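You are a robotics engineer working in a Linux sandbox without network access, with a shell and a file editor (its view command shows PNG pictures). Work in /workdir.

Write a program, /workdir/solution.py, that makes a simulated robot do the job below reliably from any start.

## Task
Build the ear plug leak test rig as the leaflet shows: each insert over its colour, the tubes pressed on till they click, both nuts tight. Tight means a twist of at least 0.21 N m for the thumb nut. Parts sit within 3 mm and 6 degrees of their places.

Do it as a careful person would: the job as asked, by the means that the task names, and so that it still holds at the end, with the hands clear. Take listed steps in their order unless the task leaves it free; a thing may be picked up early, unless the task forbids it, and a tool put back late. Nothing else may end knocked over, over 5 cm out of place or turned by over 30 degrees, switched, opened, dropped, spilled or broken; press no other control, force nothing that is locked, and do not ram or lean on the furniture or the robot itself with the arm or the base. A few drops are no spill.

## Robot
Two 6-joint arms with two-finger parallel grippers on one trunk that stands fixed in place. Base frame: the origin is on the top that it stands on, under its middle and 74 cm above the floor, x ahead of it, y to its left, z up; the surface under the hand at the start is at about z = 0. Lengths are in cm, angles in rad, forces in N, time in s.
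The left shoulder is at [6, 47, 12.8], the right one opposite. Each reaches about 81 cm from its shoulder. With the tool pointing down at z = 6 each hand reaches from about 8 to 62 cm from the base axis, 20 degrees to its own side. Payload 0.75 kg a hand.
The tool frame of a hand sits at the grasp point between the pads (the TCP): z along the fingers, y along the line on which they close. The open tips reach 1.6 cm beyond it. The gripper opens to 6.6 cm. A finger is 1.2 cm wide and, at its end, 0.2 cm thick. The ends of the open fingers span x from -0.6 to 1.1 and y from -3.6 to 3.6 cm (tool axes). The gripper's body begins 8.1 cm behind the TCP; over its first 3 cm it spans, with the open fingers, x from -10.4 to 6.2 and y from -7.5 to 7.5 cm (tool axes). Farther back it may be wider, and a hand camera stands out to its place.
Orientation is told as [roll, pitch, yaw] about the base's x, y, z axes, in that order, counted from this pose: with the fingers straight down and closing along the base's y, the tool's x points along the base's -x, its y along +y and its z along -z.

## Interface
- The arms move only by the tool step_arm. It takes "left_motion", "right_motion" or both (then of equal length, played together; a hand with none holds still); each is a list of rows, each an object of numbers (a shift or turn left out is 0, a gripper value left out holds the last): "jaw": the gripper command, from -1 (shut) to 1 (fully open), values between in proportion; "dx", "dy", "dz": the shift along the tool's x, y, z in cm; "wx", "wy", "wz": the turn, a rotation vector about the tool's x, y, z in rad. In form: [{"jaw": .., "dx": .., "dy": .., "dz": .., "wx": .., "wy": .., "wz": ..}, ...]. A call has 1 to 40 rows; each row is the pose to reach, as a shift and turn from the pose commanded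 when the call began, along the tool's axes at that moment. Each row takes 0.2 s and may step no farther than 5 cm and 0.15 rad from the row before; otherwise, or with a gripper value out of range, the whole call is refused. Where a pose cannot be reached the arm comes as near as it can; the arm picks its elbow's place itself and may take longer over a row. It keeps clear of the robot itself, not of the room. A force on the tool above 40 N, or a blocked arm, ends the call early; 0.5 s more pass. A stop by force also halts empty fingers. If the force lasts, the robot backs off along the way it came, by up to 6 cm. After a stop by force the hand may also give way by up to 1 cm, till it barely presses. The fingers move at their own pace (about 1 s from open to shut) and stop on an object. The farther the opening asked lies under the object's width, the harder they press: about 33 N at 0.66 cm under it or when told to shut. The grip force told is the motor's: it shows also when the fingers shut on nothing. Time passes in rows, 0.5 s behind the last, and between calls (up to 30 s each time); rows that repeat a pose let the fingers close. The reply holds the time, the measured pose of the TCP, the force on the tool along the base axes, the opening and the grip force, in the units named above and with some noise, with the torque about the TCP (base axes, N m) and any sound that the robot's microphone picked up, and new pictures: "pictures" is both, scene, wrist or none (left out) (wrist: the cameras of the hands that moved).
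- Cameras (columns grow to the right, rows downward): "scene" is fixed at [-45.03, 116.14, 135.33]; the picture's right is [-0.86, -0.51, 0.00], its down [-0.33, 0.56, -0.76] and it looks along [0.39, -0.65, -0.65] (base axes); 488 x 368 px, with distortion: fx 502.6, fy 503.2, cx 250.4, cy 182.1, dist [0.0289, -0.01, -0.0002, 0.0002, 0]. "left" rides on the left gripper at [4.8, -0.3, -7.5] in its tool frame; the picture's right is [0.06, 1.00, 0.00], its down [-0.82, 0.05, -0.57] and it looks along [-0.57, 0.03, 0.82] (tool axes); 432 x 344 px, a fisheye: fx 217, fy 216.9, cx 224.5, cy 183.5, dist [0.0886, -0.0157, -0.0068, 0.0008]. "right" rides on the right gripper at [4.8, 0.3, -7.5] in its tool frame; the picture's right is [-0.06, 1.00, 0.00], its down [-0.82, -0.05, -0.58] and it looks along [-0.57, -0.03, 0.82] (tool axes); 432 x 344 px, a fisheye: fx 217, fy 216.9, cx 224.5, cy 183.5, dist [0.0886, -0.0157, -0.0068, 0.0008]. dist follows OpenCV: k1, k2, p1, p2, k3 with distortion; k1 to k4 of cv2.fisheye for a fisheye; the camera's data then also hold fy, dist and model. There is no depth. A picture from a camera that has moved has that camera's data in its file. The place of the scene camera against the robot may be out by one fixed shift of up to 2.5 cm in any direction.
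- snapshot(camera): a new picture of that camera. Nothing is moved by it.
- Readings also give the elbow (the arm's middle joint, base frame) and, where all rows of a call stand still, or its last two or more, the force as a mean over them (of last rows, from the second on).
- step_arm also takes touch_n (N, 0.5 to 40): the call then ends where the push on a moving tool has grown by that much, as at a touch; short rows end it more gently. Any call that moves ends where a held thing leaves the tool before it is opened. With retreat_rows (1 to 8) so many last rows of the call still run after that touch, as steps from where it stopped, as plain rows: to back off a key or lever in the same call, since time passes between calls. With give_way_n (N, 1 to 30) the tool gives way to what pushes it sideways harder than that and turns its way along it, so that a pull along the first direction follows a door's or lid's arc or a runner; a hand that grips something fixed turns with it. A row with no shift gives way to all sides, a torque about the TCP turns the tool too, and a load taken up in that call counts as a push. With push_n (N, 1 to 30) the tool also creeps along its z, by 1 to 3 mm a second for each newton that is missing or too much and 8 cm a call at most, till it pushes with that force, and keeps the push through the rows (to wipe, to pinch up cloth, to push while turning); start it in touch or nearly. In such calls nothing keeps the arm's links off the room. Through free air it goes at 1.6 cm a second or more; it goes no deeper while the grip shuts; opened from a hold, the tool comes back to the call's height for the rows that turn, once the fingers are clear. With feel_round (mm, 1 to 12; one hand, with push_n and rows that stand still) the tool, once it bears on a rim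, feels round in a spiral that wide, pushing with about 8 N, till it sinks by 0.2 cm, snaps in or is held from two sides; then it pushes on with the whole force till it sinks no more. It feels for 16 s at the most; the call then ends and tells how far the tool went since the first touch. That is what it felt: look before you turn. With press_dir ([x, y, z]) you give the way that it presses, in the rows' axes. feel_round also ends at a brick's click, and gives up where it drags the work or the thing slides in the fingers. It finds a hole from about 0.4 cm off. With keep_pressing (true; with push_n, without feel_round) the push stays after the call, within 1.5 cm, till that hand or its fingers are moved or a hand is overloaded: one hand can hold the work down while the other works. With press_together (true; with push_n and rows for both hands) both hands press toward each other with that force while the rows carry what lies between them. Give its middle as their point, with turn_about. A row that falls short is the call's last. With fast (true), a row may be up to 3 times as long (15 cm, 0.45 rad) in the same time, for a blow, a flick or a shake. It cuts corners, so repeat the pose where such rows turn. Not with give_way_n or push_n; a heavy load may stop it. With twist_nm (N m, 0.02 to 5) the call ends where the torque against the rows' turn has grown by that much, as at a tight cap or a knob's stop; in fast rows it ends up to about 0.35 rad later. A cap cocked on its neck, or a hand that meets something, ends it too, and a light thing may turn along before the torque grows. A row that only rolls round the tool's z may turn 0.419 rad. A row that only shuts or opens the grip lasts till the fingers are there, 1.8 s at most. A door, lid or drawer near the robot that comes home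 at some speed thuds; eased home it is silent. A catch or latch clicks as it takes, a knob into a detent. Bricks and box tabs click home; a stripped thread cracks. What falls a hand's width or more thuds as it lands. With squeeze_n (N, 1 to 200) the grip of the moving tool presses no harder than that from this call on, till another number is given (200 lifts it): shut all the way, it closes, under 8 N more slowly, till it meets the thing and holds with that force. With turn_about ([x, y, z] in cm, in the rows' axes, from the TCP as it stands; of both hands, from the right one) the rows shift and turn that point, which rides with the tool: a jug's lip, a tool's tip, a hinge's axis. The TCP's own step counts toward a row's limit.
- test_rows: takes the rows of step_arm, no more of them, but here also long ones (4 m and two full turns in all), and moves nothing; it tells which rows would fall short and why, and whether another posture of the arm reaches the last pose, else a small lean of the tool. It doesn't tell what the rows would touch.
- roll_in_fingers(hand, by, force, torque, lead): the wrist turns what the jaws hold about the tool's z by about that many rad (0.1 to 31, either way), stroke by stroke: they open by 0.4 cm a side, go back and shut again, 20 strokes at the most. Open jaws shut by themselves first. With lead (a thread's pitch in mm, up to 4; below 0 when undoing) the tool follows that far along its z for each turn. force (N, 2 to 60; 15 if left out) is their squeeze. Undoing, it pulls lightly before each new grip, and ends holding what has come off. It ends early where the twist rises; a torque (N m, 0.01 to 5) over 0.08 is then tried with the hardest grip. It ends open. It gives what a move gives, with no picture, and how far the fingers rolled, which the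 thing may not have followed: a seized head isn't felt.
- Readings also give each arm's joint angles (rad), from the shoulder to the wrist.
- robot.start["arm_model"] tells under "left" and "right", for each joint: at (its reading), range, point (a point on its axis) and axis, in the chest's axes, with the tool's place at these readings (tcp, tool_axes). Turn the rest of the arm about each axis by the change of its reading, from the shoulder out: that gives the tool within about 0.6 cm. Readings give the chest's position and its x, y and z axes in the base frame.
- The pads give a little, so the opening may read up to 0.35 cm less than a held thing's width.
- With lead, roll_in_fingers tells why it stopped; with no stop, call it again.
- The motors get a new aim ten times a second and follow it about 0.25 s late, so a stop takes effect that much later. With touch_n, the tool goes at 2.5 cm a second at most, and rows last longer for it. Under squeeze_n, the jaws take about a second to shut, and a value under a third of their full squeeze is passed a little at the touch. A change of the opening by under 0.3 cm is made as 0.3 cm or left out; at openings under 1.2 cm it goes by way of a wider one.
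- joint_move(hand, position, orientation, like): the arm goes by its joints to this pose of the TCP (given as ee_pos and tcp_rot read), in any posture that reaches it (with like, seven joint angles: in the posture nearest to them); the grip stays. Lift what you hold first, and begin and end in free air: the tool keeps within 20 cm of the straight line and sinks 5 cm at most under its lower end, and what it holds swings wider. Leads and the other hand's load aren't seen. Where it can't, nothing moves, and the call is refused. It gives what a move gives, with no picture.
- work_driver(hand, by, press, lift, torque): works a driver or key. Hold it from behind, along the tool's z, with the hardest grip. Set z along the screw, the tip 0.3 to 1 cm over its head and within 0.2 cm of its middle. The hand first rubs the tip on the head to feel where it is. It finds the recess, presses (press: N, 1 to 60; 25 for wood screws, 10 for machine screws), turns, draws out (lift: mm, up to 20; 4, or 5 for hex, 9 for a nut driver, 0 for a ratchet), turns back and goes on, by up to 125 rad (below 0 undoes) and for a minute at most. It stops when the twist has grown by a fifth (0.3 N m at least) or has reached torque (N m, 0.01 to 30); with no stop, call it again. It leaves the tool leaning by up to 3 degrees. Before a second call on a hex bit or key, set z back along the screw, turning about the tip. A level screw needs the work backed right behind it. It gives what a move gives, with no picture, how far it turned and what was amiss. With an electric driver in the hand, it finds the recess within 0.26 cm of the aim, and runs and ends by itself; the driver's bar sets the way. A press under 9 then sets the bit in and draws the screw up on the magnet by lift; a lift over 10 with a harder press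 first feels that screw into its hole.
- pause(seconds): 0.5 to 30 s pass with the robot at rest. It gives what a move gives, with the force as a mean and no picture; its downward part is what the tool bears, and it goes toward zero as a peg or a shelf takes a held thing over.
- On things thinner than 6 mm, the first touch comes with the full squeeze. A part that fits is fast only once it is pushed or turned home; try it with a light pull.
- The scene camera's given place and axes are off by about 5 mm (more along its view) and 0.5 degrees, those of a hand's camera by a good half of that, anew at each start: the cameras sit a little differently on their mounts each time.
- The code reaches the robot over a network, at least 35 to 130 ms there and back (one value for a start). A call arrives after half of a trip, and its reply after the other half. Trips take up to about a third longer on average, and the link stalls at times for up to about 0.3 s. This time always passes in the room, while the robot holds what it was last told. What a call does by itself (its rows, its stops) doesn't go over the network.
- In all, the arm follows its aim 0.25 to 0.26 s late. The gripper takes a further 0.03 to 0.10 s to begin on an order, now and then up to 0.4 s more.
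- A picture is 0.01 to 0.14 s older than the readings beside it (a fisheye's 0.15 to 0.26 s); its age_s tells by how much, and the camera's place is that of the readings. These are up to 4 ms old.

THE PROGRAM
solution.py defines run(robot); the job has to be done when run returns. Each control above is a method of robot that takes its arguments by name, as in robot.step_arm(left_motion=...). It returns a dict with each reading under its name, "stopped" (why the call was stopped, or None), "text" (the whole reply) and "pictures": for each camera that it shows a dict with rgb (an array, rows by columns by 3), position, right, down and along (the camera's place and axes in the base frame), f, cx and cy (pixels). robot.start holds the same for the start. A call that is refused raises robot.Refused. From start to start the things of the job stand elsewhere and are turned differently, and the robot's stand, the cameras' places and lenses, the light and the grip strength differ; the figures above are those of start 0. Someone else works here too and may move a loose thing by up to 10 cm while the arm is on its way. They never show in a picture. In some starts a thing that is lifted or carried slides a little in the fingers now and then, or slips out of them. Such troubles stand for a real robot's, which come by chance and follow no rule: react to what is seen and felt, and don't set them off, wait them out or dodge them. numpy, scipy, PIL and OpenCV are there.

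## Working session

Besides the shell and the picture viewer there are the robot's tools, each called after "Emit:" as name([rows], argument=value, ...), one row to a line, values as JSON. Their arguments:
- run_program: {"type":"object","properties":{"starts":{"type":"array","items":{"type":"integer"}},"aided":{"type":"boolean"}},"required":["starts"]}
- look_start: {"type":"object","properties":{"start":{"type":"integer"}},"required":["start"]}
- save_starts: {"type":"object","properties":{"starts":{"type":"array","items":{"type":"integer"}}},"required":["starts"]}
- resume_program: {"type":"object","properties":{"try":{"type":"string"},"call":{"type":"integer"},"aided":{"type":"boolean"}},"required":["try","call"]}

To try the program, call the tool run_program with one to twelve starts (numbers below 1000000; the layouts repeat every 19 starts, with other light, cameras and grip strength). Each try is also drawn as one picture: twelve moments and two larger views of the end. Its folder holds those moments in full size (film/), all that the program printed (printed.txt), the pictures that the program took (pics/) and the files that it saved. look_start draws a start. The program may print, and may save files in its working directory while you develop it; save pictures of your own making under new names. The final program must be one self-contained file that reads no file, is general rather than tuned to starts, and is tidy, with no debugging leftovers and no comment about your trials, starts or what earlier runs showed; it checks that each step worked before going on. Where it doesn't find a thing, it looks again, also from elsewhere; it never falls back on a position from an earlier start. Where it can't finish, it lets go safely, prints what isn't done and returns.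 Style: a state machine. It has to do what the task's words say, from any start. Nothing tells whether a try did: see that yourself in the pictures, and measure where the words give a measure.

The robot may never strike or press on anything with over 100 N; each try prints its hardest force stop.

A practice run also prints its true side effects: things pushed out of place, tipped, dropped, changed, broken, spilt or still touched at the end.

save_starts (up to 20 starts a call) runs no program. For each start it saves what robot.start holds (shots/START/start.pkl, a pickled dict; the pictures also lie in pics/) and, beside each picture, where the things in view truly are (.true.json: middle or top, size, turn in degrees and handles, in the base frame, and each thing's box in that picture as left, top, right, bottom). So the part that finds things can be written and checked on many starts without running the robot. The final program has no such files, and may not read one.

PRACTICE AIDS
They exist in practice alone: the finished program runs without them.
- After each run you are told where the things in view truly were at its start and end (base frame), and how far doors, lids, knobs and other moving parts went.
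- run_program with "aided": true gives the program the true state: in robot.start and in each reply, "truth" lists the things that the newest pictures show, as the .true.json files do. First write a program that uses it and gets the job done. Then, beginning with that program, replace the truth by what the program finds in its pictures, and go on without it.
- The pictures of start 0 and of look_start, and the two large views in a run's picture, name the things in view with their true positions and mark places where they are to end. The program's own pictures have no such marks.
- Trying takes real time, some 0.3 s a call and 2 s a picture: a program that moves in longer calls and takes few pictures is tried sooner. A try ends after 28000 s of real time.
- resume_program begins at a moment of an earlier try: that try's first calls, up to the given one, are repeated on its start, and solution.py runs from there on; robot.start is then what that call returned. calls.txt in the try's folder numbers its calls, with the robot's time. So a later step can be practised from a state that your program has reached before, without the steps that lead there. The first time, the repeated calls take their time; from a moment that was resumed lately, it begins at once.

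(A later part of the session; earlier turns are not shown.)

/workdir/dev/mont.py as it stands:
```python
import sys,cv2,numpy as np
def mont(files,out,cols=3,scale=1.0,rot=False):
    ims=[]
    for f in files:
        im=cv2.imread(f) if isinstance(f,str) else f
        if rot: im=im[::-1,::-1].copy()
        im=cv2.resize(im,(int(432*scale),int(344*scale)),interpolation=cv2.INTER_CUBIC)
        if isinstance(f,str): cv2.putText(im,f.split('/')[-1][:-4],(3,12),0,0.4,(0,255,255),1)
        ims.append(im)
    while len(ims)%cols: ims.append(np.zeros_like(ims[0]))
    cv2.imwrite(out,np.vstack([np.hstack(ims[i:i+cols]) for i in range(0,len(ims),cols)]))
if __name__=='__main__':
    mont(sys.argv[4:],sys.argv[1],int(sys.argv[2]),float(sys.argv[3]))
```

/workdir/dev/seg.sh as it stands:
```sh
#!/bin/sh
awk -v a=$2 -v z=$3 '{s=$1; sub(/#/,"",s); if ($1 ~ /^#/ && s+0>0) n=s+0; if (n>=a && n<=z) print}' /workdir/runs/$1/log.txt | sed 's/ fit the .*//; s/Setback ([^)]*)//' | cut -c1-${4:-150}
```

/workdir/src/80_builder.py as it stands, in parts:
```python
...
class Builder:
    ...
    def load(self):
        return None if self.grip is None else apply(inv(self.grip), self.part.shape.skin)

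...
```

Emit:
run_program(starts=[143,144,145,146,147,148,149,150,151,152])

```text
start 143: the program ran to its end; ended at 1749 s after 673 calls; force stops 0; side effects: none; picture: runs/078_start143/film.png
truly, at the start (base frame, cm): leak rig base middle [28.8, 0.0, 9.5], turned -92.0 degrees; drip tray middle [13.6, -12.1, 1.3], turned 61.0 degrees; deck plate middle [31.0, 19.8, 0.5], turned -7.0 degrees; canal insert middle [20.7, -23.8, 2.2], turned 100.0 degrees; canal insert middle [20.2, -29.7, 2.2], turned -89.0 degrees; canal insert middle [9.5, 1.7, 2.2], turned -158.0 degrees; clamp bar middle [37.6, -29.2, 0.6], turned 1.0 degrees; water tube middle [17.7, 2.9, 1.5], turned 107.0 degrees; water tube middle [11.3, -26.9, 1.5], turned -68.0 degrees; water tube middle [41.1, -1.6, 1.5], turned -14.0 degrees; thumb nut middle [16.2, 9.2, 0.8], turned -164.0 degrees; thumb nut middle [33.8, 30.0, 0.8], turned -112.0 degrees; leak rig leaflet middle [55.4, -4.0, 13.3], turned -90.0 degrees
truly, at the end (base frame, cm): leak rig base middle [28.8, 0.0, 9.5], turned -92.0 degrees; drip tray middle [28.7, 0.1, 2.9], turned 88.0 degrees; deck plate middle [28.8, 0.0, 6.1], turned -92.0 degrees; canal insert middle [29.0, 5.2, 7.8], turned 166.0 degrees; canal insert middle [28.8, 0.0, 7.8], turned 176.0 degrees; canal insert middle [28.7, -5.2, 7.8], turned -115.0 degrees; clamp bar middle [28.8, 0.0, 16.4], turned 88.0 degrees; water tube middle [28.7, -5.2, 11.8], turned -167.0 degrees; water tube middle [29.0, 5.2, 11.8], turned 33.0 degrees; water tube middle [28.8, 0.0, 11.8], turned -120.0 degrees; thumb nut middle [29.1, 9.8, 18.5], turned -162.0 degrees; thumb nut middle [28.5, -9.8, 18.5], turned -63.0 degrees; teal swim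 shirt middle [28.3, 62.0, 3.0], its own corners (two of the hem, then the upper outer ends) [[20.6, 64.1, 0.2], [27.2, 59.1, 0.5], [27.1, 53.4, 0.1], [22.8, 70.9, 0.1]], the middle of its top edge [38.2, 59.5, 0.9], 18% lying open
left 0 real 2052 s
#127 approach insert: the part is not where it was
#487 carry nut: DROP over rig at [-11.   2.  23.]
#665 seat nut: DROP over rig at [10.  0. 22.]

start 144: the program ran to its end; ended at 3710 s after 1364 calls; force stops 0; side effects: none; picture: runs/078_start144/film.png
truly, at the start (base frame, cm): leak rig base middle [27.5, -0.9, 9.5], turned -86.0 degrees; drip tray middle [17.5, -4.0, 1.3], turned -90.0 degrees; deck plate middle [23.8, 20.7, 0.5], turned 160.0 degrees; canal insert middle [25.2, -18.2, 2.2], turned -79.0 degrees; canal insert middle [35.9, -23.7, 2.2], turned -121.0 degrees; canal insert middle [41.4, 30.0, 2.2], turned -80.0 degrees; clamp bar middle [28.1, -39.9, 0.6], turned -20.0 degrees; water tube middle [9.1, -23.4, 1.5], turned -176.0 degrees; water tube middle [7.1, -10.4, 1.5], turned -50.0 degrees; water tube middle [37.9, 0.7, 1.5], turned 176.0 degrees; thumb nut middle [19.2, 33.7, 0.8], turned 57.0 degrees; thumb nut middle [10.2, -2.8, 0.8], turned 1.0 degrees; leak rig leaflet middle [53.8, -11.1, 13.3], turned -95.0 degrees
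truly, at the end (base frame, cm): leak rig base middle [27.5, -0.9, 9.5], turned -86.0 degrees; drip tray middle [27.5, -1.0, 2.9], turned -85.0 degrees; deck plate middle [27.4, -1.0, 6.1], turned 94.0 degrees; canal insert middle [27.0, 4.2, 7.8], turned -7.0 degrees; canal insert middle [27.4, -0.9, 7.8], turned -70.0 degrees; canal insert middle [27.8, -6.2, 7.8], turned -112.0 degrees; clamp bar middle [27.5, -0.9, 16.4], turned 94.0 degrees; water tube middle [27.8, -6.2, 11.8], turned 153.0 degrees; water tube middle [27.0, 4.2, 11.8], turned -140.0 degrees; water tube middle [27.4, -0.9, 11.8], turned 109.0 degrees; thumb nut middle [26.7, 8.9, 18.5], turned 134.0 degrees; thumb nut middle [20.5, -29.9, 1.4], turned 136.0 degrees; leak rig leaflet middle [53.8, -11.1, 13.3], turned -95.0 degrees
left 1 real 3883 s
#51 grasp tray: DROP over rig at [  3. -10.   5.]
#118 carry deck: DROP over rig at [-16.   3.  13.]
#382 arrive tube: DROP over rig at [ 4.  4. 14.]
#443 search tube: the grey tube is nowhere to be seen
#684 grasp nut: the arm has stopped (stopped in row 11 (left hand): the held thing lef
#708 approach nut: the part is not where it was
#780 seat nut: DROP over rig at [-10.   0.  20.]
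#815 carry nut: DROP over rig at [10.  0. 21.]
#834 check nut: the part is not in its place
#956 grasp nut: the way is out of reach
#1349 choose nut: no grip brings the part to its place

start 145: the program ran to its end; ended at 1855 s after 745 calls; force stops 1, the hardest at 40 N; side effects: none; picture: runs/078_start145/film.png
truly, at the start (base frame, cm): leak rig base middle [28.4, 3.1, 9.5], turned -85.0 degrees; drip tray middle [15.1, -6.9, 1.3], turned -105.0 degrees; deck plate middle [40.1, 1.7, 0.5], turned 84.0 degrees; canal insert middle [19.9, -22.3, 2.2], turned 29.0 degrees; canal insert middle [12.5, -31.6, 2.2], turned 145.0 degrees; canal insert middle [17.7, 14.8, 2.2], turned -137.0 degrees; clamp bar middle [33.0, -28.5, 0.6], turned 0.0 degrees; water tube middle [26.3, -37.8, 1.5], turned -47.0 degrees; water tube middle [40.1, -36.9, 1.5], turned 2.0 degrees; water tube middle [36.0, -19.8, 1.5], turned -136.0 degrees; thumb nut middle [20.8, 30.9, 0.8], turned -6.0 degrees; thumb nut middle [8.3, 6.9, 0.8], turned -58.0 degrees; teal swim shirt middle [28.3, 62.0, 3.0], its own corners (two of the hem, then the upper outer ends) [[20.6, 64.1, 0.2], [27.2, 59.1, 0.5], [27.1, 53.4, 0.1], [22.8, 70.9, 0.1]], the middle of its top edge [38.1, 59.5, 0.9], 18% lying open
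truly, at the end (base frame, cm): leak rig base middle [28.4, 3.1, 9.5], turned -85.0 degrees; drip tray middle [28.4, 3.1, 2.9], turned -85.0 degrees; deck plate middle [28.4, 3.1, 6.1], turned 95.0 degrees; canal insert middle [27.9, 8.3, 7.8], turned 16.0 degrees; canal insert middle [28.4, 3.1, 7.8], turned -63.0 degrees; canal insert middle [28.8, -2.1, 7.8], turned -26.0 degrees; clamp bar middle [28.4, 3.1, 16.4], turned 95.0 degrees; water tube middle [27.9, 8.3, 11.8], turned 45.0 degrees; water tube middle [28.4, 3.1, 11.8], turned 117.0 degrees; water tube middle [28.8, -2.1, 11.8], turned 20.0 degrees; thumb nut middle [27.5, 12.9, 18.5], turned 71.0 degrees; thumb nut middle [29.3, -6.6, 18.5], turned 58.0 degrees
left 0 real 2189 s
#76 approach deck: the part is not where it was
#111 seat deck: DROP over rig at [ 0.  0. 20.]
#119 check deck: the arm has stopped (stopped in row 21 (left hand): the force on the t
#422 arrive bar: DROP over rig at [ 1.  1. 21.]
#544 seat nut: DROP over rig at [-10.  -0.  21.]
#563 check nut: the part is not in its place
#575 grasp nut: the arm has stopped (stopped in row 10 (left hand): the held thing lef
#582 dislodge nut: the part lies out of reach

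start 146: the program ran to its end; ended at 2648 s after 1231 calls; force stops 0; side effects: leak tube1 is still touched; picture: runs/078_start146/film.png
truly, at the start (base frame, cm): leak rig base middle [32.3, -2.6, 9.5], turned -91.0 degrees; drip tray middle [21.5, 5.5, 1.3], turned -96.0 degrees; deck plate middle [12.1, 30.8, 0.5], turned -15.0 degrees; canal insert middle [38.7, -29.4, 2.2], turned 108.0 degrees; canal insert middle [44.9, -0.4, 2.2], turned 162.0 degrees; canal insert middle [42.7, -8.3, 2.2], turned -65.0 degrees; clamp bar middle [39.0, -39.8, 0.6], turned 11.0 degrees; water tube middle [22.2, -19.6, 1.5], turned 12.0 degrees; water tube middle [11.3, -6.9, 1.5], turned -78.0 degrees; water tube middle [35.7, -21.7, 1.5], turned -93.0 degrees; thumb nut middle [44.1, 9.4, 0.8], turned 98.0 degrees; thumb nut middle [12.4, 9.0, 0.8], turned -10.0 degrees; teal swim shirt middle [33.3, 62.0, 3.0], its own corners (two of the hem, then the upper outer ends) [[25.6, 64.1, 0.2], [32.2, 59.1, 0.5], [32.1, 53.4, 0.1], [27.8, 70.9, 0.1]], the middle of its top edge [43.2, 59.5, 0.9], 18% lying open
truly, at the end (base frame, cm): leak rig base middle [32.4, -2.9, 9.5], turned -92.0 degrees; drip tray middle [32.5, -3.0, 2.9], turned -92.0 degrees; deck plate middle [32.5, -2.9, 6.1], turned -92.0 degrees; canal insert middle [33.3, 2.3, 8.0], turned 86.0 degrees; canal insert middle [32.0, -2.9, 7.9], turned 128.0 degrees; canal insert middle [46.1, -13.1, 1.9], turned -161.0 degrees; clamp bar middle [39.0, -39.8, 0.6], turned 11.0 degrees; water tube middle [19.5, -28.2, 1.5], turned 90.0 degrees; water tube middle [32.9, 2.3, 13.5], turned -167.0 degrees; water tube middle [35.7, -21.7, 1.5], turned -93.0 degrees; thumb nut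 middle [44.1, 9.4, 0.8], turned 98.0 degrees; thumb nut middle [13.3, 9.9, 0.8], turned -1.0 degrees; leak rig leaflet middle [60.2, -4.3, 13.3], turned -90.0 degrees; teal swim shirt middle [33.3, 62.0, 3.0], its own corners (two of the hem, then the upper outer ends) [[25.6, 64.1, 0.2], [32.2, 59.1, 0.5], [32.1, 53.4, 0.1], [27.8, 70.9, 0.1]], the middle of its top edge [43.2, 59.5, 0.9], 18% lying open
left 8 real 4219 s
#191 arrive insert: DROP over rig at [ 4. -3. 11.]
#380 seat tube: the part does not show in the hand
#671 seat tube: the part does not go in
#878 seat tube: the part does not show in the hand
#1054 seat tube: the part does not go in

start 147: the program ran to its end; ended at 1542 s after 466 calls; force stops 0; side effects: none; picture: runs/078_start147/film.png
truly, at the start (base frame, cm): leak rig base middle [34.0, 2.4, 9.5], turned 101.0 degrees; drip tray middle [22.5, -9.0, 1.3], turned -90.0 degrees; deck plate middle [26.5, 20.3, 0.5], turned 176.0 degrees; canal insert middle [22.8, -38.9, 2.2], turned -82.0 degrees; canal insert middle [30.8, -18.0, 2.2], turned -23.0 degrees; canal insert middle [10.8, -3.5, 2.2], turned -160.0 degrees; clamp bar middle [43.3, -42.2, 0.6], turned -40.0 degrees; water tube middle [43.7, -24.2, 1.5], turned 152.0 degrees; water tube middle [14.3, -17.9, 1.5], turned -62.0 degrees; water tube middle [46.1, -13.8, 1.5], turned -50.0 degrees; thumb nut middle [28.3, 30.8, 0.8], turned -78.0 degrees; thumb nut middle [22.5, 6.7, 0.8], turned -106.0 degrees; teal swim shirt middle [33.3, 57.0, 3.0], its own corners (two of the hem, then the upper outer ends) [[25.6, 59.1, 0.2], [32.2, 54.1, 0.5], [32.1, 48.4, 0.1], [27.8, 65.9, 0.1]], the middle of its top edge [43.1, 54.5, 0.9], 18% lying open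; leak rig leaflet middle [60.4, -9.0, 13.3], turned -90.0 degrees
truly, at the end (base frame, cm): leak rig base middle [34.0, 2.4, 9.5], turned 101.0 degrees; drip tray middle [34.0, 2.4, 2.9], turned -79.0 degrees; deck plate middle [33.9, 2.5, 6.1], turned 101.0 degrees; canal insert middle [48.0, -9.0, 1.6], turned -51.0 degrees; canal insert middle [33.9, 2.5, 7.8], turned -142.0 degrees; canal insert middle [32.9, 7.6, 7.8], turned -172.0 degrees; clamp bar middle [43.3, -42.2, 0.6], turned -40.0 degrees; water tube middle [43.7, -24.2, 1.5], turned 152.0 degrees; water tube middle [14.3, -17.9, 1.5], turned -62.0 degrees; water tube middle [46.5, -14.6, 1.5], turned -62.0 degrees; thumb nut middle [28.3, 30.8, 0.8], turned -78.0 degrees; thumb nut middle [22.5, 6.7, 0.8], turned -106.0 degrees
left 9 real 1838 s
#85 carry deck: DROP over rig at [15.  3. 23.]
#196 arrive insert: DROP over rig at [-3.  4. 14.]
#318 check insert: the part is not in its place
#332 dislodge insert: the part lies out of reach

start 148: the program ran to its end; ended at 3739 s after 1372 calls; force stops 0; side effects: none; picture: runs/078_start148/film.png
truly, at the start (base frame, cm): leak rig base middle [33.0, -4.0, 9.5], turned -90.0 degrees; drip tray middle [23.9, -5.2, 1.3], turned -91.0 degrees; deck plate middle [41.0, 32.5, 0.5], turned -7.0 degrees; canal insert middle [20.8, -19.1, 2.2], turned 16.0 degrees; canal insert middle [13.2, -19.3, 2.2], turned 19.0 degrees; canal insert middle [45.3, 11.3, 2.2], turned -154.0 degrees; clamp bar middle [39.5, -32.3, 0.6], turned -13.0 degrees; water tube middle [12.6, -31.3, 1.5], turned -153.0 degrees; water tube middle [37.1, -23.8, 1.5], turned -77.0 degrees; water tube middle [44.3, -0.8, 1.5], turned -95.0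 degrees; thumb nut middle [27.1, 14.5, 0.8], turned -55.0 degrees; thumb nut middle [15.7, 0.5, 0.8], turned -35.0 degrees; leak rig leaflet middle [60.4, -4.0, 13.3], turned -90.0 degrees
truly, at the end (base frame, cm): leak rig base middle [33.0, -4.0, 9.5], turned -90.0 degrees; drip tray middle [33.0, -4.1, 2.9], turned -90.0 degrees; deck plate middle [33.0, -4.0, 6.1], turned -90.0 degrees; canal insert middle [33.0, 1.2, 7.8], turned 121.0 degrees; canal insert middle [33.0, -4.0, 7.8], turned -168.0 degrees; canal insert middle [33.0, -9.1, 7.8], turned 160.0 degrees; clamp bar middle [33.0, -3.9, 16.4], turned 90.0 degrees; water tube middle [33.0, 1.2, 11.8], turned -150.0 degrees; water tube middle [33.0, -4.0, 11.8], turned -125.0 degrees; water tube middle [33.0, -9.1, 11.8], turned 15.0 degrees; thumb nut middle [33.0, 5.8, 18.5], turned -96.0 degrees; thumb nut middle [20.2, -29.7, 1.4], turned 136.0 degrees; teal swim shirt middle [33.3, 62.0, 3.0], its own corners (two of the hem, then the upper outer ends) [[25.6, 64.1, 0.2], [32.2, 59.1, 0.5], [32.1, 53.4, 0.1], [27.8, 70.9, 0.1]], the middle of its top edge [43.2, 59.5, 0.9], 18% lying open
left 1 real 4207 s
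#51 grasp tray: DROP over rig at [ 1. -9.  4.]
#238 arrive insert: DROP over rig at [ 2. -4. 11.]
#413 dislodge insert: the part lies out of reach
#473 check insert: the part is not in its place
#799 carry nut: DROP over rig at [-9. -1. 21.]

start 149: the program ran to its end; ended at 2189 s after 890 calls; force stops 0; side effects: none; picture: runs/078_start149/film.png
truly, at the start (base frame, cm): leak rig base middle [31.3, -0.8, 9.5], turned -105.0 degrees; drip tray middle [12.7, 1.5, 1.3], turned 55.0 degrees; deck plate middle [30.1, 17.2, 0.5], turned 2.0 degrees; canal insert middle [37.8, -35.8, 2.2], turned -95.0 degrees; canal insert middle [18.4, -35.4, 2.2], turned -58.0 degrees; canal insert middle [23.6, 25.9, 2.2], turned -3.0 degrees; clamp bar middle [35.9, -28.6, 0.6], turned 0.0 degrees; water tube middle [26.6, -41.1, 1.5], turned 32.0 degrees; water tube middle [5.7, -21.9, 1.5], turned 90.0 degrees; water tube middle [17.0, -19.8, 1.5], turned -49.0 degrees; thumb nut middle [35.1, 27.5, 0.8], turned 171.0 degrees; thumb nut middle [11.8, 22.4, 0.8], turned -46.0 degrees; teal swim shirt middle [28.3, 62.0, 3.0], its own corners (two of the hem, then the upper outer ends) [[20.6, 64.1, 0.2], [27.2, 59.1, 0.5], [27.1, 53.4, 0.1], [22.8, 70.9, 0.1]], the middle of its top edge [38.1, 59.5, 0.9], 18% lying open
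truly, at the end (base frame, cm): leak rig base middle [31.3, -0.8, 9.5], turned -105.0 degrees; drip tray middle [31.4, -1.0, 2.9], turned 75.0 degrees; deck plate middle [31.2, -0.8, 6.1], turned -105.0 degrees; canal insert middle [32.6, 4.1, 7.8], turned -72.0 degrees; canal insert middle [31.2, -0.9, 7.8], turned 87.0 degrees; canal insert middle [29.8, -5.8, 7.8], turned -3.0 degrees; clamp bar middle [31.3, -0.8, 16.4], turned 74.0 degrees; water tube middle [32.6, 4.1, 11.8], turned -175.0 degrees; water tube middle [31.2, -0.9, 11.8], turned -75.0 degrees; water tube middle [29.8, -5.8, 11.8], turned 0.0 degrees; thumb nut middle [33.9, 8.6, 18.5], turned -150.0 degrees; thumb nut middle [28.7, -10.2, 18.5], turned -55.0 degrees
left 0 real 2633 s
#56 seat tray: DROP over rig at [ 0.  0. 12.]
#151 carry insert: DROP over rig at [ 1. -5. 16.]
#580 arrive bar: DROP over rig at [ 2. -8. 21.]
#664 carry nut: DROP over rig at [-11.   1.  21.]
#693 grasp nut: the arm has stopped (stopped in row 12 (left hand): the held thing lef

start 150: the program ran to its end; ended at 2125 s after 797 calls; force stops 0; side effects: none; picture: runs/078_start150/film.png
truly, at the start (base frame, cm): leak rig base middle [27.7, -1.9, 9.5], turned -96.0 degrees; drip tray middle [14.6, -0.6, 1.3], turned -67.0 degrees; deck plate middle [29.4, 15.5, 0.5], turned 2.0 degrees; canal insert middle [9.6, -20.1, 2.2], turned -12.0 degrees; canal insert middle [34.7, -20.9, 2.2], turned -36.0 degrees; canal insert middle [16.3, -15.1, 2.2], turned 6.0 degrees; clamp bar middle [30.0, -30.3, 0.6], turned 3.0 degrees; water tube middle [42.1, -21.6, 1.5], turned 160.0 degrees; water tube middle [11.2, -31.0, 1.5], turned 55.0 degrees; water tube middle [40.1, -1.0, 1.5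], turned 23.0 degrees; thumb nut middle [22.2, 24.8, 0.8], turned -154.0 degrees; thumb nut middle [6.9, 22.2, 0.8], turned 124.0 degrees; leak rig leaflet middle [55.4, -4.0, 13.3], turned -90.0 degrees
truly, at the end (base frame, cm): leak rig base middle [27.7, -1.9, 9.5], turned -96.0 degrees; drip tray middle [27.8, -1.8, 2.9], turned -96.0 degrees; deck plate middle [27.7, -1.9, 6.1], turned -96.0 degrees; canal insert middle [28.2, 3.2, 7.8], turned -48.0 degrees; canal insert middle [27.7, -1.9, 7.8], turned 14.0 degrees; canal insert middle [27.2, -7.1, 7.8], turned -11.0 degrees; clamp bar middle [27.7, -1.8, 16.4], turned 85.0 degrees; water tube middle [27.7, -1.9, 11.8], turned 54.0 degrees; water tube middle [28.2, 3.2, 11.8], turned 24.0 degrees; water tube middle [27.2, -7.1, 11.8], turned 8.0 degrees; thumb nut middle [28.7, 7.9, 18.5], turned -169.0 degrees; thumb nut middle [26.7, -11.6, 18.5], turned -8.0 degrees; teal swim shirt middle [28.3, 62.0, 3.0], its own corners (two of the hem, then the upper outer ends) [[20.6, 64.1, 0.2], [27.2, 59.1, 0.5], [27.1, 53.4, 0.1], [22.8, 70.9, 0.1]], the middle of its top edge [38.2, 59.5, 0.9], 18% lying open
left 0 real 2521 s
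#135 seat deck: DROP over rig at [-0.  0. 14.]
#158 carry insert: DROP over rig at [ 3. -6. 13.]
#488 approach bar: the part is not where it was
#516 carry bar: DROP over rig at [ 6. -8. 22.]
#654 carry nut: DROP over rig at [ 9. -1. 21.]

start 151: the program ran to its end; ended at 1761 s after 669 calls; force stops 0; side effects: none; picture: runs/078_start151/film.png
truly, at the start (base frame, cm): leak rig base middle [33.0, -9.0, 9.5], turned -90.0 degrees; drip tray middle [3.2, -28.1, 1.3], turned 49.0 degrees; deck plate middle [31.4, 14.6, 0.5], turned 23.0 degrees; canal insert middle [23.1, -10.4, 2.2], turned 69.0 degrees; canal insert middle [13.0, -3.2, 2.2], turned -12.0 degrees; canal insert middle [46.0, -1.4, 2.2], turned -176.0 degrees; clamp bar middle [36.9, -31.8, 0.6], turned -3.0 degrees; water tube middle [23.7, -45.0, 1.5], turned 167.0 degrees; water tube middle [44.5, -39.2, 1.5], turned -85.0 degrees; water tube middle [43.8, -18.8, 1.5], turned -71.0 degrees; thumb nut middle [24.4, 27.6, 0.8], turned 160.0 degrees; thumb nut middle [12.4, 3.6, 0.8], turned 143.0 degrees; leak rig leaflet middle [60.4, -9.0, 13.3], turned -90.0 degrees
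truly, at the end (base frame, cm): leak rig base middle [32.0, -5.6, 9.5], turned -91.0 degrees; drip tray middle [32.0, -5.6, 2.9], turned 89.0 degrees; deck plate middle [32.0, -5.6, 6.1], turned 89.0 degrees; canal insert middle [32.2, -0.4, 7.8], turned -2.0 degrees; canal insert middle [32.2, -5.6, 7.8], turned 28.0 degrees; canal insert middle [32.3, -10.9, 8.1], turned 141.0 degrees; clamp bar middle [31.9, -5.6, 16.7], turned 89.0 degrees; water tube middle [32.5, -0.4, 11.8], turned -156.0 degrees; water tube middle [32.4, -5.6, 11.8], turned 55.0 degrees; water tube middle [33.1, -11.1, 12.0], turned -57.0 degrees; thumb nut middle [32.2, 4.2, 18.5], turned 143.0 degrees; thumb nut middle [31.8, -15.4, 18.5], turned 127.0 degrees; teal swim shirt middle [33.3, 57.0, 3.0], its own corners (two of the hem, then the upper outer ends) [[25.6, 59.1, 0.2], [32.2, 54.1, 0.5], [32.1, 48.4, 0.1], [27.8, 65.9, 0.1]], the middle of its top edge [43.2, 54.5, 0.9], 18% lying open
left 0 real 2061 s
#111 grasp deck: the fingers did not close on the part
#169 arrive deck: DROP over rig at [ 9. 10. 22.]
#288 carry insert: DROP over rig at [ 3. -4. 11.]

start 152: the program ran to its end; ended at 2692 s after 1133 calls; force stops 0; side effects: none; picture: runs/078_start152/film.png
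truly, at the start (base frame, cm): leak rig base middle [32.3, -1.0, 9.5], turned -80.0 degrees; drip tray middle [17.8, 3.5, 1.3], turned -78.0 degrees; deck plate middle [35.0, 16.0, 0.5], turned 0.0 degrees; canal insert middle [6.1, -7.5, 2.2], turned -169.0 degrees; canal insert middle [27.0, -17.4, 2.2], turned -14.0 degrees; canal insert middle [36.4, 26.8, 2.2], turned -58.0 degrees; clamp bar middle [41.6, -35.2, 0.6], turned 74.0 degrees; water tube middle [45.5, 7.4, 1.5], turned 37.0 degrees; water tube middle [45.1, -2.0, 1.5], turned -97.0 degrees; water tube middle [17.5, -37.2, 1.5], turned 165.0 degrees; thumb nut middle [29.2, 24.5, 0.8], turned 117.0 degrees; thumb nut middle [12.8, 17.3, 0.8], turned -146.0 degrees; teal swim shirt middle [33.3, 62.0, 3.0], its own corners (two of the hem, then the upper outer ends) [[25.6, 64.1, 0.2], [32.2, 59.1, 0.5], [32.1, 53.4, 0.1], [27.8, 70.9, 0.1]], the middle of its top edge [43.2, 59.5, 0.9], 18% lying open
truly, at the end (base frame, cm): leak rig base middle [32.3, -1.0, 9.5], turned -80.0 degrees; drip tray middle [32.4, -1.2, 3.0], turned -80.0 degrees; deck plate middle [32.2, -1.0, 6.1], turned 100.0 degrees; canal insert middle [31.3, 4.2, 7.8], turned -142.0 degrees; canal insert middle [32.3, -0.9, 7.8], turned -159.0 degrees; canal insert middle [33.1, -6.1, 7.8], turned -66.0 degrees; clamp bar middle [32.3, -0.9, 16.4], turned 100.0 degrees; water tube middle [32.3, -0.9, 11.8], turned -65.0 degrees; water tube middle [33.1, -6.1, 11.8], turned 24.0 degrees; water tube middle [31.3, 4.2, 11.8], turned -139.0 degrees; thumb nut middle [30.6, 8.6, 18.5], turned 95.0 degrees; thumb nut middle [20.0, -29.9, 1.4], turned 136.0 degrees
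left 1 real 3016 s
#168 carry insert: DROP over rig at [11. -7. 14.]
#575 carry nut: DROP over rig at [-2. -5. 18.]
#1114 choose nut: no grip brings the part to its place
```

```bash
cd /workdir
bash dev/seg.sh 078_start152 570 720 170 | head -120
```

```text
   #572 look 
#572 t1410/1706 carry
   #574 step_arm  heard: thud
SETBACK : DROP over rig at [-2. -5. 18.]
#575 t1421/1719 recover
   #582 look B
#582 t1432/1729 plan
#582 t1432/1729 search
   #585 look Bl
   recognise nut [24.   -1.2   0.71] {0: 81, 90: 63, 180: 88} (array([24.03, -1.02,  0.79]), 'tilt 180', 2)
   #588 look B
   #591 look B
   #594 look B
   recognise nut [24.03 -1.02  0.79] {0: 108, 90: 85, 180: 146} (array([24.1 , -1.04,  0.79]), 'tilt 180', 3)
#594 t1473/1774 plan
#594 t1473/1774 choose
    right [24.1  -1.04  0.79] cost 2.2 1.3 tilt 135 h 5.5 5.5 [ 20.5 -29.5]
#594 t1473/1776 approach
   #597 look Bn
#597 t1488/1788 grasp
   #605 look B
#605 t1508/1804 carry
#605 t1508/1804 arrive
   #607 look  miss [[0.86, -0.13, 5.54]] Fz -1.0
#607 t1518/1817 seat
#613 t1534/1837 release
   #620 look n
#620 t1546/1848 plan
#620 t1546/1848 choose
    right [ 20.05 -29.98   1.47] cost 2.2 0.5 tilt 100 h 5.5 5.5 [ 20.5 -29.5]
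#620 t1546/1850 approach
   #623 look Bn
#623 t1555/1858 grasp
   #631 look B miss [[0.25, -0.29, 5.4]] Fz -1.4
#631 t1576/1877 carry
#631 t1576/1877 arrive
   #633 look B miss [[0.64, 0.64, 5.69]] Fz 1.1
#633 t1580/1883 seat
#639 t1597/1900 release
   #646 look Bn
#646 t1608/1911 plan
#646 t1608/1911 choose
    right [ 20.01 -30.13   1.47] cost 2.2 0.5 tilt 100 h 5.5 5.5 [ 20.5 -29.5]
#646 t1608/1913 approach
   #649 look Bn
#649 t1615/1920 grasp
   #657 look B miss [[1.07, -0.51, 5.43]] Fz -2.4
#657 t1633/1935 carry
#657 t1633/1935 arrive
   #659 look B miss [[0.17, 0.67, 5.57]] Fz -0.7
#659 t1637/1939 seat
#665 t1654/1956 release
   #672 look Bn
#672 t1665/1964 plan
#672 t1665/1964 choose
    right [ 19.95 -30.01   1.47] cost 2.2 0.5 tilt 100 h 5.5 5.5 [ 20.5 -29.5]
#672 t1665/1966 approach
   #675 look Bn
#675 t1672/1971 grasp
   #683 look B miss [[-0.42, 0.11, 5.47]] Fz -1.2
#683 t1691/1986 carry
#683 t1691/1986 arrive
   #685 look  miss [[0.19, 0.15, 5.55]] Fz -2.9
#685 t1695/1992 seat
#691 t1712/2009 release
   #698 look Bn
#698 t1724/2019 plan
#698 t1724/2019 choose
    right [ 19.93 -30.03   1.47] cost 2.2 0.5 tilt 100 h 5.5 5.5 [ 20.5 -29.5]
#698 t1724/2020 approach
   #701 look Bn
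#701 t1731/2026 grasp
   #709 look B miss [[-1.26, -0.93, 5.43]] Fz -0.7
#709 t1750/2043 carry
#709 t1750/2043 arrive
   #711 look  miss [[0.32, 0.8, 5.44]] Fz -1.6
#711 t1754/2048 seat
#717 t1770/2065 release
```

```bash
cd /workdir && bash dev/seg.sh 078_start151 286 470 150 | grep -v -E " (plan|advance|look_ahead|choose|approach|grasp|carry|release)$" | head -90
```

```text
#288 t818/919 recover
   #295 look Bi
#295 t830/928 search
   #298 look Bltin
   recognise insert [12.4  -8.4   2.33] {0: 62, 53: 40, 90: 31, 123: 36} (array([12.13, -8.34,  2.33]), 'tilt 0', 1)
   #301 look n
   #304 look 
   #307 look Bn
   recognise insert [12.13 -8.34  2.33] {0: 238, 53: 44, 90: 43, 123: 62} (array([12.14, -8.33,  2.33]), 'tilt 0', 3)
    right [12.14 -8.33  2.33] cost 0.7 2.6 tilt -12 h 5.5 5.0 
   #310 look Bni
   #318 look Bn grip d [ 0.1  0.7 -0.1 -0.   1.2  1.3]
   #320 look Bti
#320 t918/1040 arrive
   #322 look Blin miss [[0.07, 0.82, 4.96]] Fz 2.2
#322 t924/1048 seat
   #330 look Bi miss [[-0.95, -0.58, 0.47]] Fz -1.6
   #338 look Blin
#338 t951/1080 check
    left [46.09 -1.72  2.33] cost 0.9 2.9 tilt -25 h 5.5 3.5 
   #342 look Blti
   #350 look Blbt grip d [-0.2  1.1 -0.1 -0.9 -0.5  0.1]
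   #352 look Blt
#352 t999/1127 arrive
   #354 look Btt miss [[1.15, -1.9, 3.02]] Fz 1.7
#354 t1005/1136 seat
   #362 look Bbtt miss [[-0.65, 1.58, 0.08]] Fz -3.7
   #370 look Bbtt
#370 t1035/1177 check
#370 t1035/1178 plan check the blue insert at x = -5.2
#370 t1035/1178 check check the blue insert at x = -5.2
   #373 look Bltn
#373 t1048/1190 advance check the blue insert at x = -5.2
    right [ 23.68 -45.23   1.55] cost 0.9 1.2 tilt -58 h 5.5 3.4 
   #377 look bt
   #385 look b
   #387 look Bl
#387 t1099/1241 arrive
   #389 look Bn miss [[-0.08, -2.37, 3.17]] Fz -1.1
#389 t1105/1248 seat
   #397 look Bn grip d [ 0.1  1.2 -0.  -0.9  0.1  0.1] miss [[-0.31, -0.17, 0.47]] Fz -1.1
   #405 look n
#405 t1131/1282 check
#405 t1131/1283 press
   #407 look Bln
   #420 step_arm  heard: snap
   push 24 [-0.4 -1.2 -1.8] [-0.1 -0.7 23. ] 2.55
   #428 look Bln
#428 t1172/1334 plan check the orange insert at x = 0.0
#428 t1172/1334 check check the orange insert at x = 0.0
#428 t1172/1336 advance check the orange insert at x = 0.0
    right [ 44.38 -39.48   1.55] cost 1.2 2.1 tilt -58 h 5.5 6.4 
   #431 look bt
   #439 look b grip d [ 0.3 -0.3  0.  -0.7  0.4  1.2]
   #441 look B grip d [-0.4  1.1 -0.  -1.4 -0.2 -0.1]
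#441 t1219/1384 arrive
   #443 look B grip d [-0.1 -1.   0.   1.3 -0.1  0.1] miss [[-0.92, 0.31, 6.4]] Fz 1.1
#443 t1225/1392 seat
   #447 look B miss [[0.08, -1.63, 0.28]] Fz -2.8
   #455 look B
#455 t1250/1426 check
#455 t1250/1428 press
   #457 look Bltn
```

```bash
cd /workdir && bash dev/seg.sh 078_start146 188 400 150 | grep -v -E " (plan|advance|look_ahead|choose|approach|grasp|carry|release)$" | head -80
```

```text
   #188 look Blti
#188 t541/643 arrive
SETBACK : DROP over rig at [ 4. -3. 11.]
#191 t548/650 recover
   #198 look Bti
#198 t560/659 search
   #202 look Bltttnn
   recognise insert [10.8   4.8   2.33] {0: 31, 53: 48, 90: 53, 123: 42} (array([10.45,  5.29,  1.91]), 'tilt 90', 1)
   #205 look Bttn
   #209 look tn
   #212 look Btn
   recognise insert [10.45  5.29  1.91] {0: 23, 53: 68, 90: 186, 123: 69} (array([11.38,  4.29,  1.91]), 'tilt 90', 3)
    right [11.38  4.29  1.91] cost 2.0 3.8 tilt 40 h 5.5 6.5 
   #215 look ni
   #223 look n grip d [-0.3  0.5  0.2 -0.3 -1.3 -0.6]
   #226 look Bttin grip d [ 0.3 -1.5 -0.   0.6  0.2  0.1]
#226 t666/762 arrive
   #228 look Bttin grip d [ 0.   0.8 -0.  -0.5  0.  -0.1] miss [[-0.12, 0.93, 6.98]] Fz -2.4
#228 t672/770 seat
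   #236 look Btti miss [[-0.37, -0.1, 0.51]] Fz -0.1
   #244 look Bttin
#244 t701/804 check
    right [43.06 -8.09  2.33] cost 0.5 3.0 tilt -0 h 5.5 6.5 
   #247 look Bli
   #255 look Bl grip d [-0.5 -0.1  0.1  0.4 -1.6  0.1]
   #257 look Blttnn
#257 t740/846 arrive
   #259 look Blttnn miss [[0.01, -0.55, 6.7]] Fz -3.2
#259 t746/854 seat
   #263 look Blttn miss [[-0.01, -0.51, 0.61]] Fz -1.3
   #271 look Blttnn
#271 t770/885 check
#271 t770/886 plan check the blue insert at x = -5.2
#271 t770/886 check check the blue insert at x = -5.2
   #274 look Blnn
   #277 look Bltn
   #280 look Blttn
   #283 look Blttn
#283 t808/926 advance check the blue insert at x = -5.2
    right [ 22.6  -19.58   1.55] cost 1.0 1.1 tilt -58 h 5.5 3.4 
   #286 look Btt
   #294 look Bt
   #297 look Bln
#297 t862/1001 arrive
   #299 look n miss [[1.25, -1.09, 3.33]] Fz -2.5
#299 t868/1009 seat
   #308 look Bn grip d [ 0.3  2.2  0.  -2.3  0.1  0.5] miss [[0.2, -1.27, 1.62]] Fz 9.3
   #317 look Bn grip d [-0.1  6.7 -0.  -4.6  0.3  0.3] miss [[-0.39, -0.12, 1.57]] Fz 11.6
   #326 look n grip d [ 1.4  3.6  0.  -3.1  1.   0.7] miss [[1.07, -0.93, 1.61]] Fz 12.8
   #335 look n grip d [ 1.   3.4  0.  -3.3  0.5  0.8] miss [[1.39, -0.19, 1.58]] Fz 14.8
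   #344 look n grip d [-0.3  5.1 -0.3 -4.  -0.3  0.5] miss [[1.28, -0.98, 1.59]] Fz 13.8
   #353 look  grip d [-0.5  3.7 -0.1 -3.1 -0.5  0.6] miss [[1.31, -1.72, 1.54]] Fz 15.9
   #362 look  grip d [ 0.   4.2 -0.1 -2.8  0.1  0.8] miss [[1.26, -1.06, 1.61]] Fz 14.7
   #371 look  grip d [-0.4  4.8 -0.2 -4.9 -0.3 -0.2] miss [[2.45, -2.29, 1.51]] Fz 15.6
   #380 look  UNSEEN miss [[1.18, 0.82, 1.51]] Fz 14.8
SETBACK : the part does not show in the hand
#380 t1004/1296 recover
   #382 look  grip d [-0.2  3.8 -0.  -2.7 -0.5  0.8] miss [[3.51, -3.27, 2.01]] Fz -0.6
#382 t1011/1315 reroute
    right [ 22.59 -19.58   1.55] cost 1.0 1.0 tilt -96 h 5.5 5.5 [ 16. -28.]
#382 t1011/1326 arrive
   #384 look t miss [[-0.29, -2.96, 5.14]] Fz -1.6
#384 t1023/1344 seat
   #397 look tt
    right [ 20.03 -27.92   1.55] cost 0.9 1.1 tilt -58 h 5.5 3.4 
```

```bash
cd /workdir && bash dev/seg.sh 078_start147 194 360 150 | grep -v -E " (plan|advance|look_ahead|approach|grasp|carry|release)$" | head -70
```

```text
#196 t535/633 recover
   #203 look Blin
#203 t546/640 search
   #206 look Bltnn
   #209 look Bltttin
   recognise insert [ -2.4  -14.8    2.33] {0: 30, 53: 46, 90: 48, 123: 42, 122: 61} (array([ -1.93, -14.9 ,   1.54]), 'tilt 122', 1)
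   #212 look i
   #215 look ti
   #218 look i
   recognise insert [ -1.93 -14.9    1.54] {0: 0, 53: 44, 90: 32, 123: 106, 122: 210} (array([ -1.87, -14.99,   1.54]), 'tilt 122', 3)
#218 t599/703 choose
    right [ -1.87 -14.99   1.54] cost 1.8 0.8 tilt -100 h 5.5 5.5 [13.31  6.69]
   #222 look tii
   #230 look i grip d [-0.1  1.   0.  -0.2  1.1 -0.3]
#230 t646/742 arrive
   #233 look  miss [[1.46, -0.8, 5.22]] Fz -0.2
#233 t658/755 seat
   #246 look i
#246 t682/781 choose
    left [12.05  8.    2.32] cost 1.0 2.7 tilt -12 h 5.5 5.0 
   #251 look Btini
   #259 look Btin grip d [ 0.2  0.6  0.2 -1.3  1.1 -0.1]
   #261 look Bltin
#261 t737/830 arrive
   #263 look Blttin miss [[-0.12, 0.52, 4.99]] Fz 2.0
#263 t742/838 seat
   #270 look Blttn miss [[0.16, 0.08, 0.54]] Fz -2.2
   #278 look Blttin
#278 t768/869 check
#278 t768/871 choose
    left [10.46 -3.39  2.33] cost 0.7 3.0 tilt -0 h 5.5 6.5 
   #281 look Btin
   #289 look n grip d [-0.1  0.1 -0.  -1.3 -0.3  0.9]
   #291 look Blttn
#291 t806/912 arrive
   #293 look Blttn miss [[0.14, 0.5, 6.55]] Fz -3.0
#293 t811/919 seat
   #297 look Bltn miss [[0.83, 0.24, 0.64]] Fz -1.6
   #305 look Blttn
#305 t836/954 check
#305 t836/957 plan check the blue insert at x = -5.2
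#305 t836/957 check check the blue insert at x = -5.2
   #308 look Blttt
   #311 look Blttt
   #314 look Bltt
   #318 look Blttn
SETBACK : the part is not in its place
#318 t881/1001 recover check the blue insert at x = -5.2
   #320 look Blttn
#320 t885/1006 plan check the blue insert at x = -5.2
#320 t885/1006 search check the blue insert at x = -5.2
   #323 look Bltt
   recognise insert [48.8  -8.4   2.33] {0: 0, 53: 48, 90: 33, 123: 55} (array([47.71, -8.77,  1.54]), 'tilt 123', 1)
   #326 look Blt
   #329 look Bltt
   #332 look Bltt
   recognise insert [47.71 -8.77  1.54] {0: 29, 53: 140, 90: 47, 123: 218} (array([47.71, -8.81,  1.54]), 'tilt 123', 3)
#332 t921/1057 plan check the blue insert at x = -5.2
#332 t921/1057 choose check the blue insert at x = -5.2
#332 t921/1061 dislodge check the blue insert at x = -5.2
SETBACK : the part lies out of reach
#332 t921/1064 recover check the blue insert at x = -5.2
   #334 look Bltt
#334 t938/1074 plan check the blue insert at x = -5.2
#334 t938/1074 search check the blue insert at x = -5.2
   #337 look Bltt
   recognise insert [48.4  -8.8   2.33] {0: 27, 53: 76, 90: 72, 123: 122} (array([47.73, -8.78,  1.54]), 'tilt 123', 2)
   #340 look Blt
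   #343 look Bltt
   #346 look Bltt
```

```bash
cd /workdir && bash dev/seg.sh 078_start151 457 680 150 | grep -v -E " (plan|advance|look_ahead|choose|approach|grasp|carry|release)$" | head -60; ls runs/078_start151/v5*.jpg | xargs -n1 basename | tr '\n' ' '
```

```text
   #457 look Bltn
   #471 step_arm  heard: snap
   push 27 [-0.2 -0.4 -2.3] [ 0.1  0.6 26.2] 2.58
   #480 look Bltn
#480 t1295/1491 plan check the green insert at x = 5.2
#480 t1295/1491 check check the green insert at x = 5.2
#480 t1295/1492 advance check the green insert at x = 5.2
    right [ 43.2  -17.24   1.55] cost 1.2 0.6 tilt 79 h 5.5 5.5 [ 18. -26.]
   #483 look Blbt
   #491 look Blb
#491 t1330/1527 arrive
   #493 look n miss [[0.27, -0.2, 5.48]] Fz -1.8
#493 t1338/1539 seat
   #506 look nt
    right [ 18.03 -22.05   1.55] cost 0.8 1.5 tilt -58 h 5.5 6.4 
   #509 look bt
   #517 look b
   #519 look Bl
#519 t1405/1614 arrive
   #521 look Bln miss [[0.91, 0.65, 6.43]] Fz -0.1
#521 t1411/1622 seat
   #529 look Bln miss [[0.07, 0.27, 0.38]] Fz -0.9
   #537 look Bln
#537 t1440/1657 check
#537 t1440/1658 press
   #539 look Bln
   #551 step_arm  heard: snap
   push 21 [ 0.  -0.1 -2.1] [-0.2 -0.8 17.6] 2.55
   #559 look Bln
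    right [ 36.9  -32.11   0.6 ] cost 0.6 1.0 tilt -0 h 5.5 5.699999999999999 
   #562 look lb
   #570 look 
   #572 look B
#572 t1520/1747 arrive
   #574 look ln miss [[-1.32, 0.62, 5.93], [-0.23, 0.6, 5.92]] Fz 2.1
#574 t1526/1754 seat
   #580 look ln miss [[-0.18, -0.22, 2.54], [-0.19, -0.23, 2.38]] Fz -3.1
   #586 look ln miss [[-0.46, 0.97, 0.66], [-0.35, 0.95, 0.88]] Fz 2.1
   #591 look ln miss [[-1.26, -0.29, 0.49], [-0.77, -0.3, 0.54]] Fz -3.1
   #599 look Bln
#599 t1591/1857 check
    left [24.66 27.44  0.71] cost 0.5 1.2 tilt -0 h 5.5 3.75 
   #603 look n
   #611 look n
   #613 look Bln miss [[1.04, -1.88, 3.48]] Fz 1.4
#613 t1636/1901 arrive
   #615 look Bln miss [[1.0, 1.0, 3.55]] Fz 4.6
#615 t1640/1907 seat
   #622 look Bln miss [[0.11, 0.28, 0.53]] Fz -0.2
   #630 look Bln
#630 t1664/1939 check
    right [12.55  3.48  0.71] cost 0.6 1.0 tilt -0 h 5.5 3.75 
   #634 look Bn
   #642 look B grip d [-0.3 -0.2  0.1  1.4 -0.6  1.2]
   #644 look Bl miss [[0.2, 0.55, 3.59]] Fz 2.1
#644 t1712/1978 arrive
   #646 look Bl miss [[0.23, -0.45, 3.78]] Fz -4.5
#646 t1716/1982 seat
   #654 look Bl miss [[1.17, 0.36, 0.85]] Fz 1.8
   #656 look Bl miss [[1.2, 0.38, 0.55]] Fz -2.9
v506.jpg v509.jpg v517.jpg v519.jpg v521.jpg v529.jpg v537.jpg v539.jpg v559.jpg v562.jpg v570.jpg v572.jpg v574.jpg v580.jpg v586.jpg v591.jpg v599.jpg 
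```

```bash
cd /workdir && R=runs/078_start151; python dev/mont.py dev/m.png 2 1.0 $R/v537.jpg $R/v559.jpg $R/v599.jpg $R/v630.jpg
```

```text
(no output)
```

View /workdir/dev/m.png

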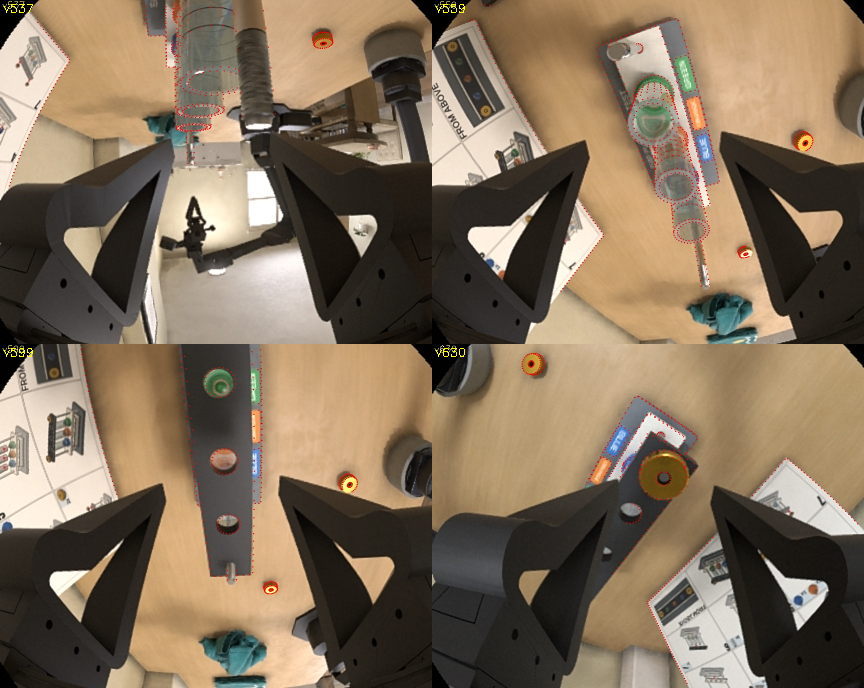

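```bash
cd /workdir && R=runs/078_start151; ls $R/film; python -c "
import cv2
im=cv2.imread('$R/film.png');print(im.shape)"; python - <<'E'
import pickle,numpy as np
L=pickle.load(open('/workdir/runs/078_start151/log.pkl','rb'))
for n in list(range(574,600))+list(range(644,len(L))):
    nm,k,r=L[n];a='right' if ('right_motion' in k or k.get('hand')=='right') else 'left'
    print(n,nm[:5],a[0],np.round(r[a+'_ee_pos'],2),np.round(r[a+'_force'],0),r[a+'_gripper_width'],[l for l in r['text'].split('\n') if 'heard' in l])
E
```

```text
00_0s.png
01_53s.png
02_90s.png
03_167s.png
04_266s.png
05_390s.png
06_613s.png
07_800s.png
08_998s.png
09_1248s.png
10_1458s.png
11_1761s.png
(1000, 1280, 3)
574 step_ r [31.9  -5.58 23.61] [2. 4. 2.] 3.91 []
575 step_ r [31.88 -5.55 21.46] [ 6. 10.  2.] 3.91 []
576 joint r [31.94 -5.58 21.07] [ 6. 10.  3.] 3.91 []
577 joint r [31.97 -5.59 20.97] [ 6. 10.  2.] 3.91 []
578 joint r [31.91 -5.63 20.83] [ 6. 10.  3.] 3.91 []
579 joint r [31.95 -5.6  20.41] [-2. -1.  0.] 3.91 []
580 step_ r [31.96 -5.61 20.16] [-2. -1. -3.] 3.91 []
581 step_ r [31.94 -5.58 19.17] [6. 9. 1.] 3.91 []
582 step_ r [31.89 -5.63 18.65] [6. 9. 1.] 3.91 []
583 step_ r [31.84 -5.57 18.57] [4. 8. 2.] 3.91 []
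584 step_ r [31.9  -5.51 18.5 ] [-7. -8.  3.] 3.91 []
585 step_ r [31.93 -5.5  18.47] [ -8. -10.  -1.] 3.91 []
586 step_ r [31.93 -5.5  18.48] [0. 2. 2.] 3.91 []
587 step_ r [32.01 -5.51 18.55] [-7. -8. -5.] 3.91 []
588 step_ r [31.99 -5.47 18.63] [4. 9. 4.] 3.91 []
589 step_ r [31.94 -5.53 18.36] [6. 8. 1.] 3.91 []
590 step_ r [31.89 -5.6  18.27] [ 3.  4. -2.] 3.91 []
591 step_ r [31.87 -5.6  18.15] [-2. -3. -3.] 3.91 []
592 step_ r [31.91 -5.53 17.73] [-2. -1.  5.] 3.91 []
593 step_ r [31.9  -5.54 17.76] [ 1. -0. -1.] 3.91 []
594 step_ r [31.93 -5.56 17.81] [-1.  1. -1.] 4.14 []
595 step_ r [31.94 -5.56 17.84] [-0. -1. -1.] 4.52 []
596 step_ r [31.97 -5.56 17.85] [-2. -3. -3.] 4.94 []
597 step_ r [32.01 -5.57 23.54] [-6. -8. -6.] 4.94 []
598 step_ r [32.   -5.65 23.69] [0. 1. 0.] 5.62 []
599 step_ r [32.02 -5.65 23.69] [3. 3. 2.] 5.62 []
644 step_ r [ 31.61 -15.43  23.52] [2. 3. 2.] 2.89 []
645 step_ r [ 31.66 -15.56  23.57] [ 2.  5. -1.] 2.89 []
646 step_ r [ 31.64 -15.53  23.67] [-1. -2. -4.] 2.89 []
647 step_ r [ 31.5  -15.55  21.7 ] [1. 2. 0.] 2.89 []
648 joint r [ 31.56 -15.51  21.57] [1. 1. 2.] 2.89 []
649 joint r [ 31.6  -15.48  21.3 ] [-4. -5. -4.] 2.89 []
650 joint r [ 31.61 -15.46  21.08] [1. 2. 2.] 2.89 []
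651 joint r [ 31.6  -15.49  21.08] [-2. -2. -3.] 2.89 []
652 joint r [ 31.63 -15.48  21.04] [0. 1. 2.] 2.89 []
653 joint r [ 31.62 -15.44  20.82] [3. 2. 1.] 2.89 []
654 step_ r [ 31.63 -15.44  20.78] [4. 3. 2.] 2.89 []
655 step_ r [ 31.63 -15.41  20.55] [7. 5. 4.] 2.89 []
656 step_ r [ 31.61 -15.44  20.46] [-1. -3. -3.] 2.89 []
657 step_ r [ 31.61 -15.41  20.67] [-1. -6. -5.] 2.89 []
658 step_ r [ 31.61 -15.45  20.54] [5. 4. 1.] 2.89 []
659 step_ r [ 31.61 -15.46  20.43] [4. 2. 2.] 2.89 []
660 step_ r [ 31.6  -15.47  20.73] [-4. -4. -3.] 2.89 []
661 step_ r [ 31.57 -15.47  20.21] [4. 2. 3.] 2.89 []
662 step_ r [ 31.58 -15.49  20.22] [-0. -2. -5.] 2.89 []
663 step_ r [ 31.53 -15.56  20.27] [ 1. -1. -2.] 3.0 []
664 step_ r [ 31.53 -15.55  20.3 ] [-0. -0. -2.] 3.38 []
665 step_ r [ 31.53 -15.54  20.32] [ 2.  0. -0.] 3.8 []
666 step_ r [ 31.34 -15.48  23.88] [-5. -4. -4.] 3.8 []
667 step_ r [ 31.35 -15.48  23.92] [-2. -1. -1.] 4.48 []
668 step_ r [ 31.41 -15.54  23.92] [1. 1. 2.] 4.48 []
669 step_ r [ 29.79 -43.74  28.18] [4. 0. 2.] 4.48 []
```

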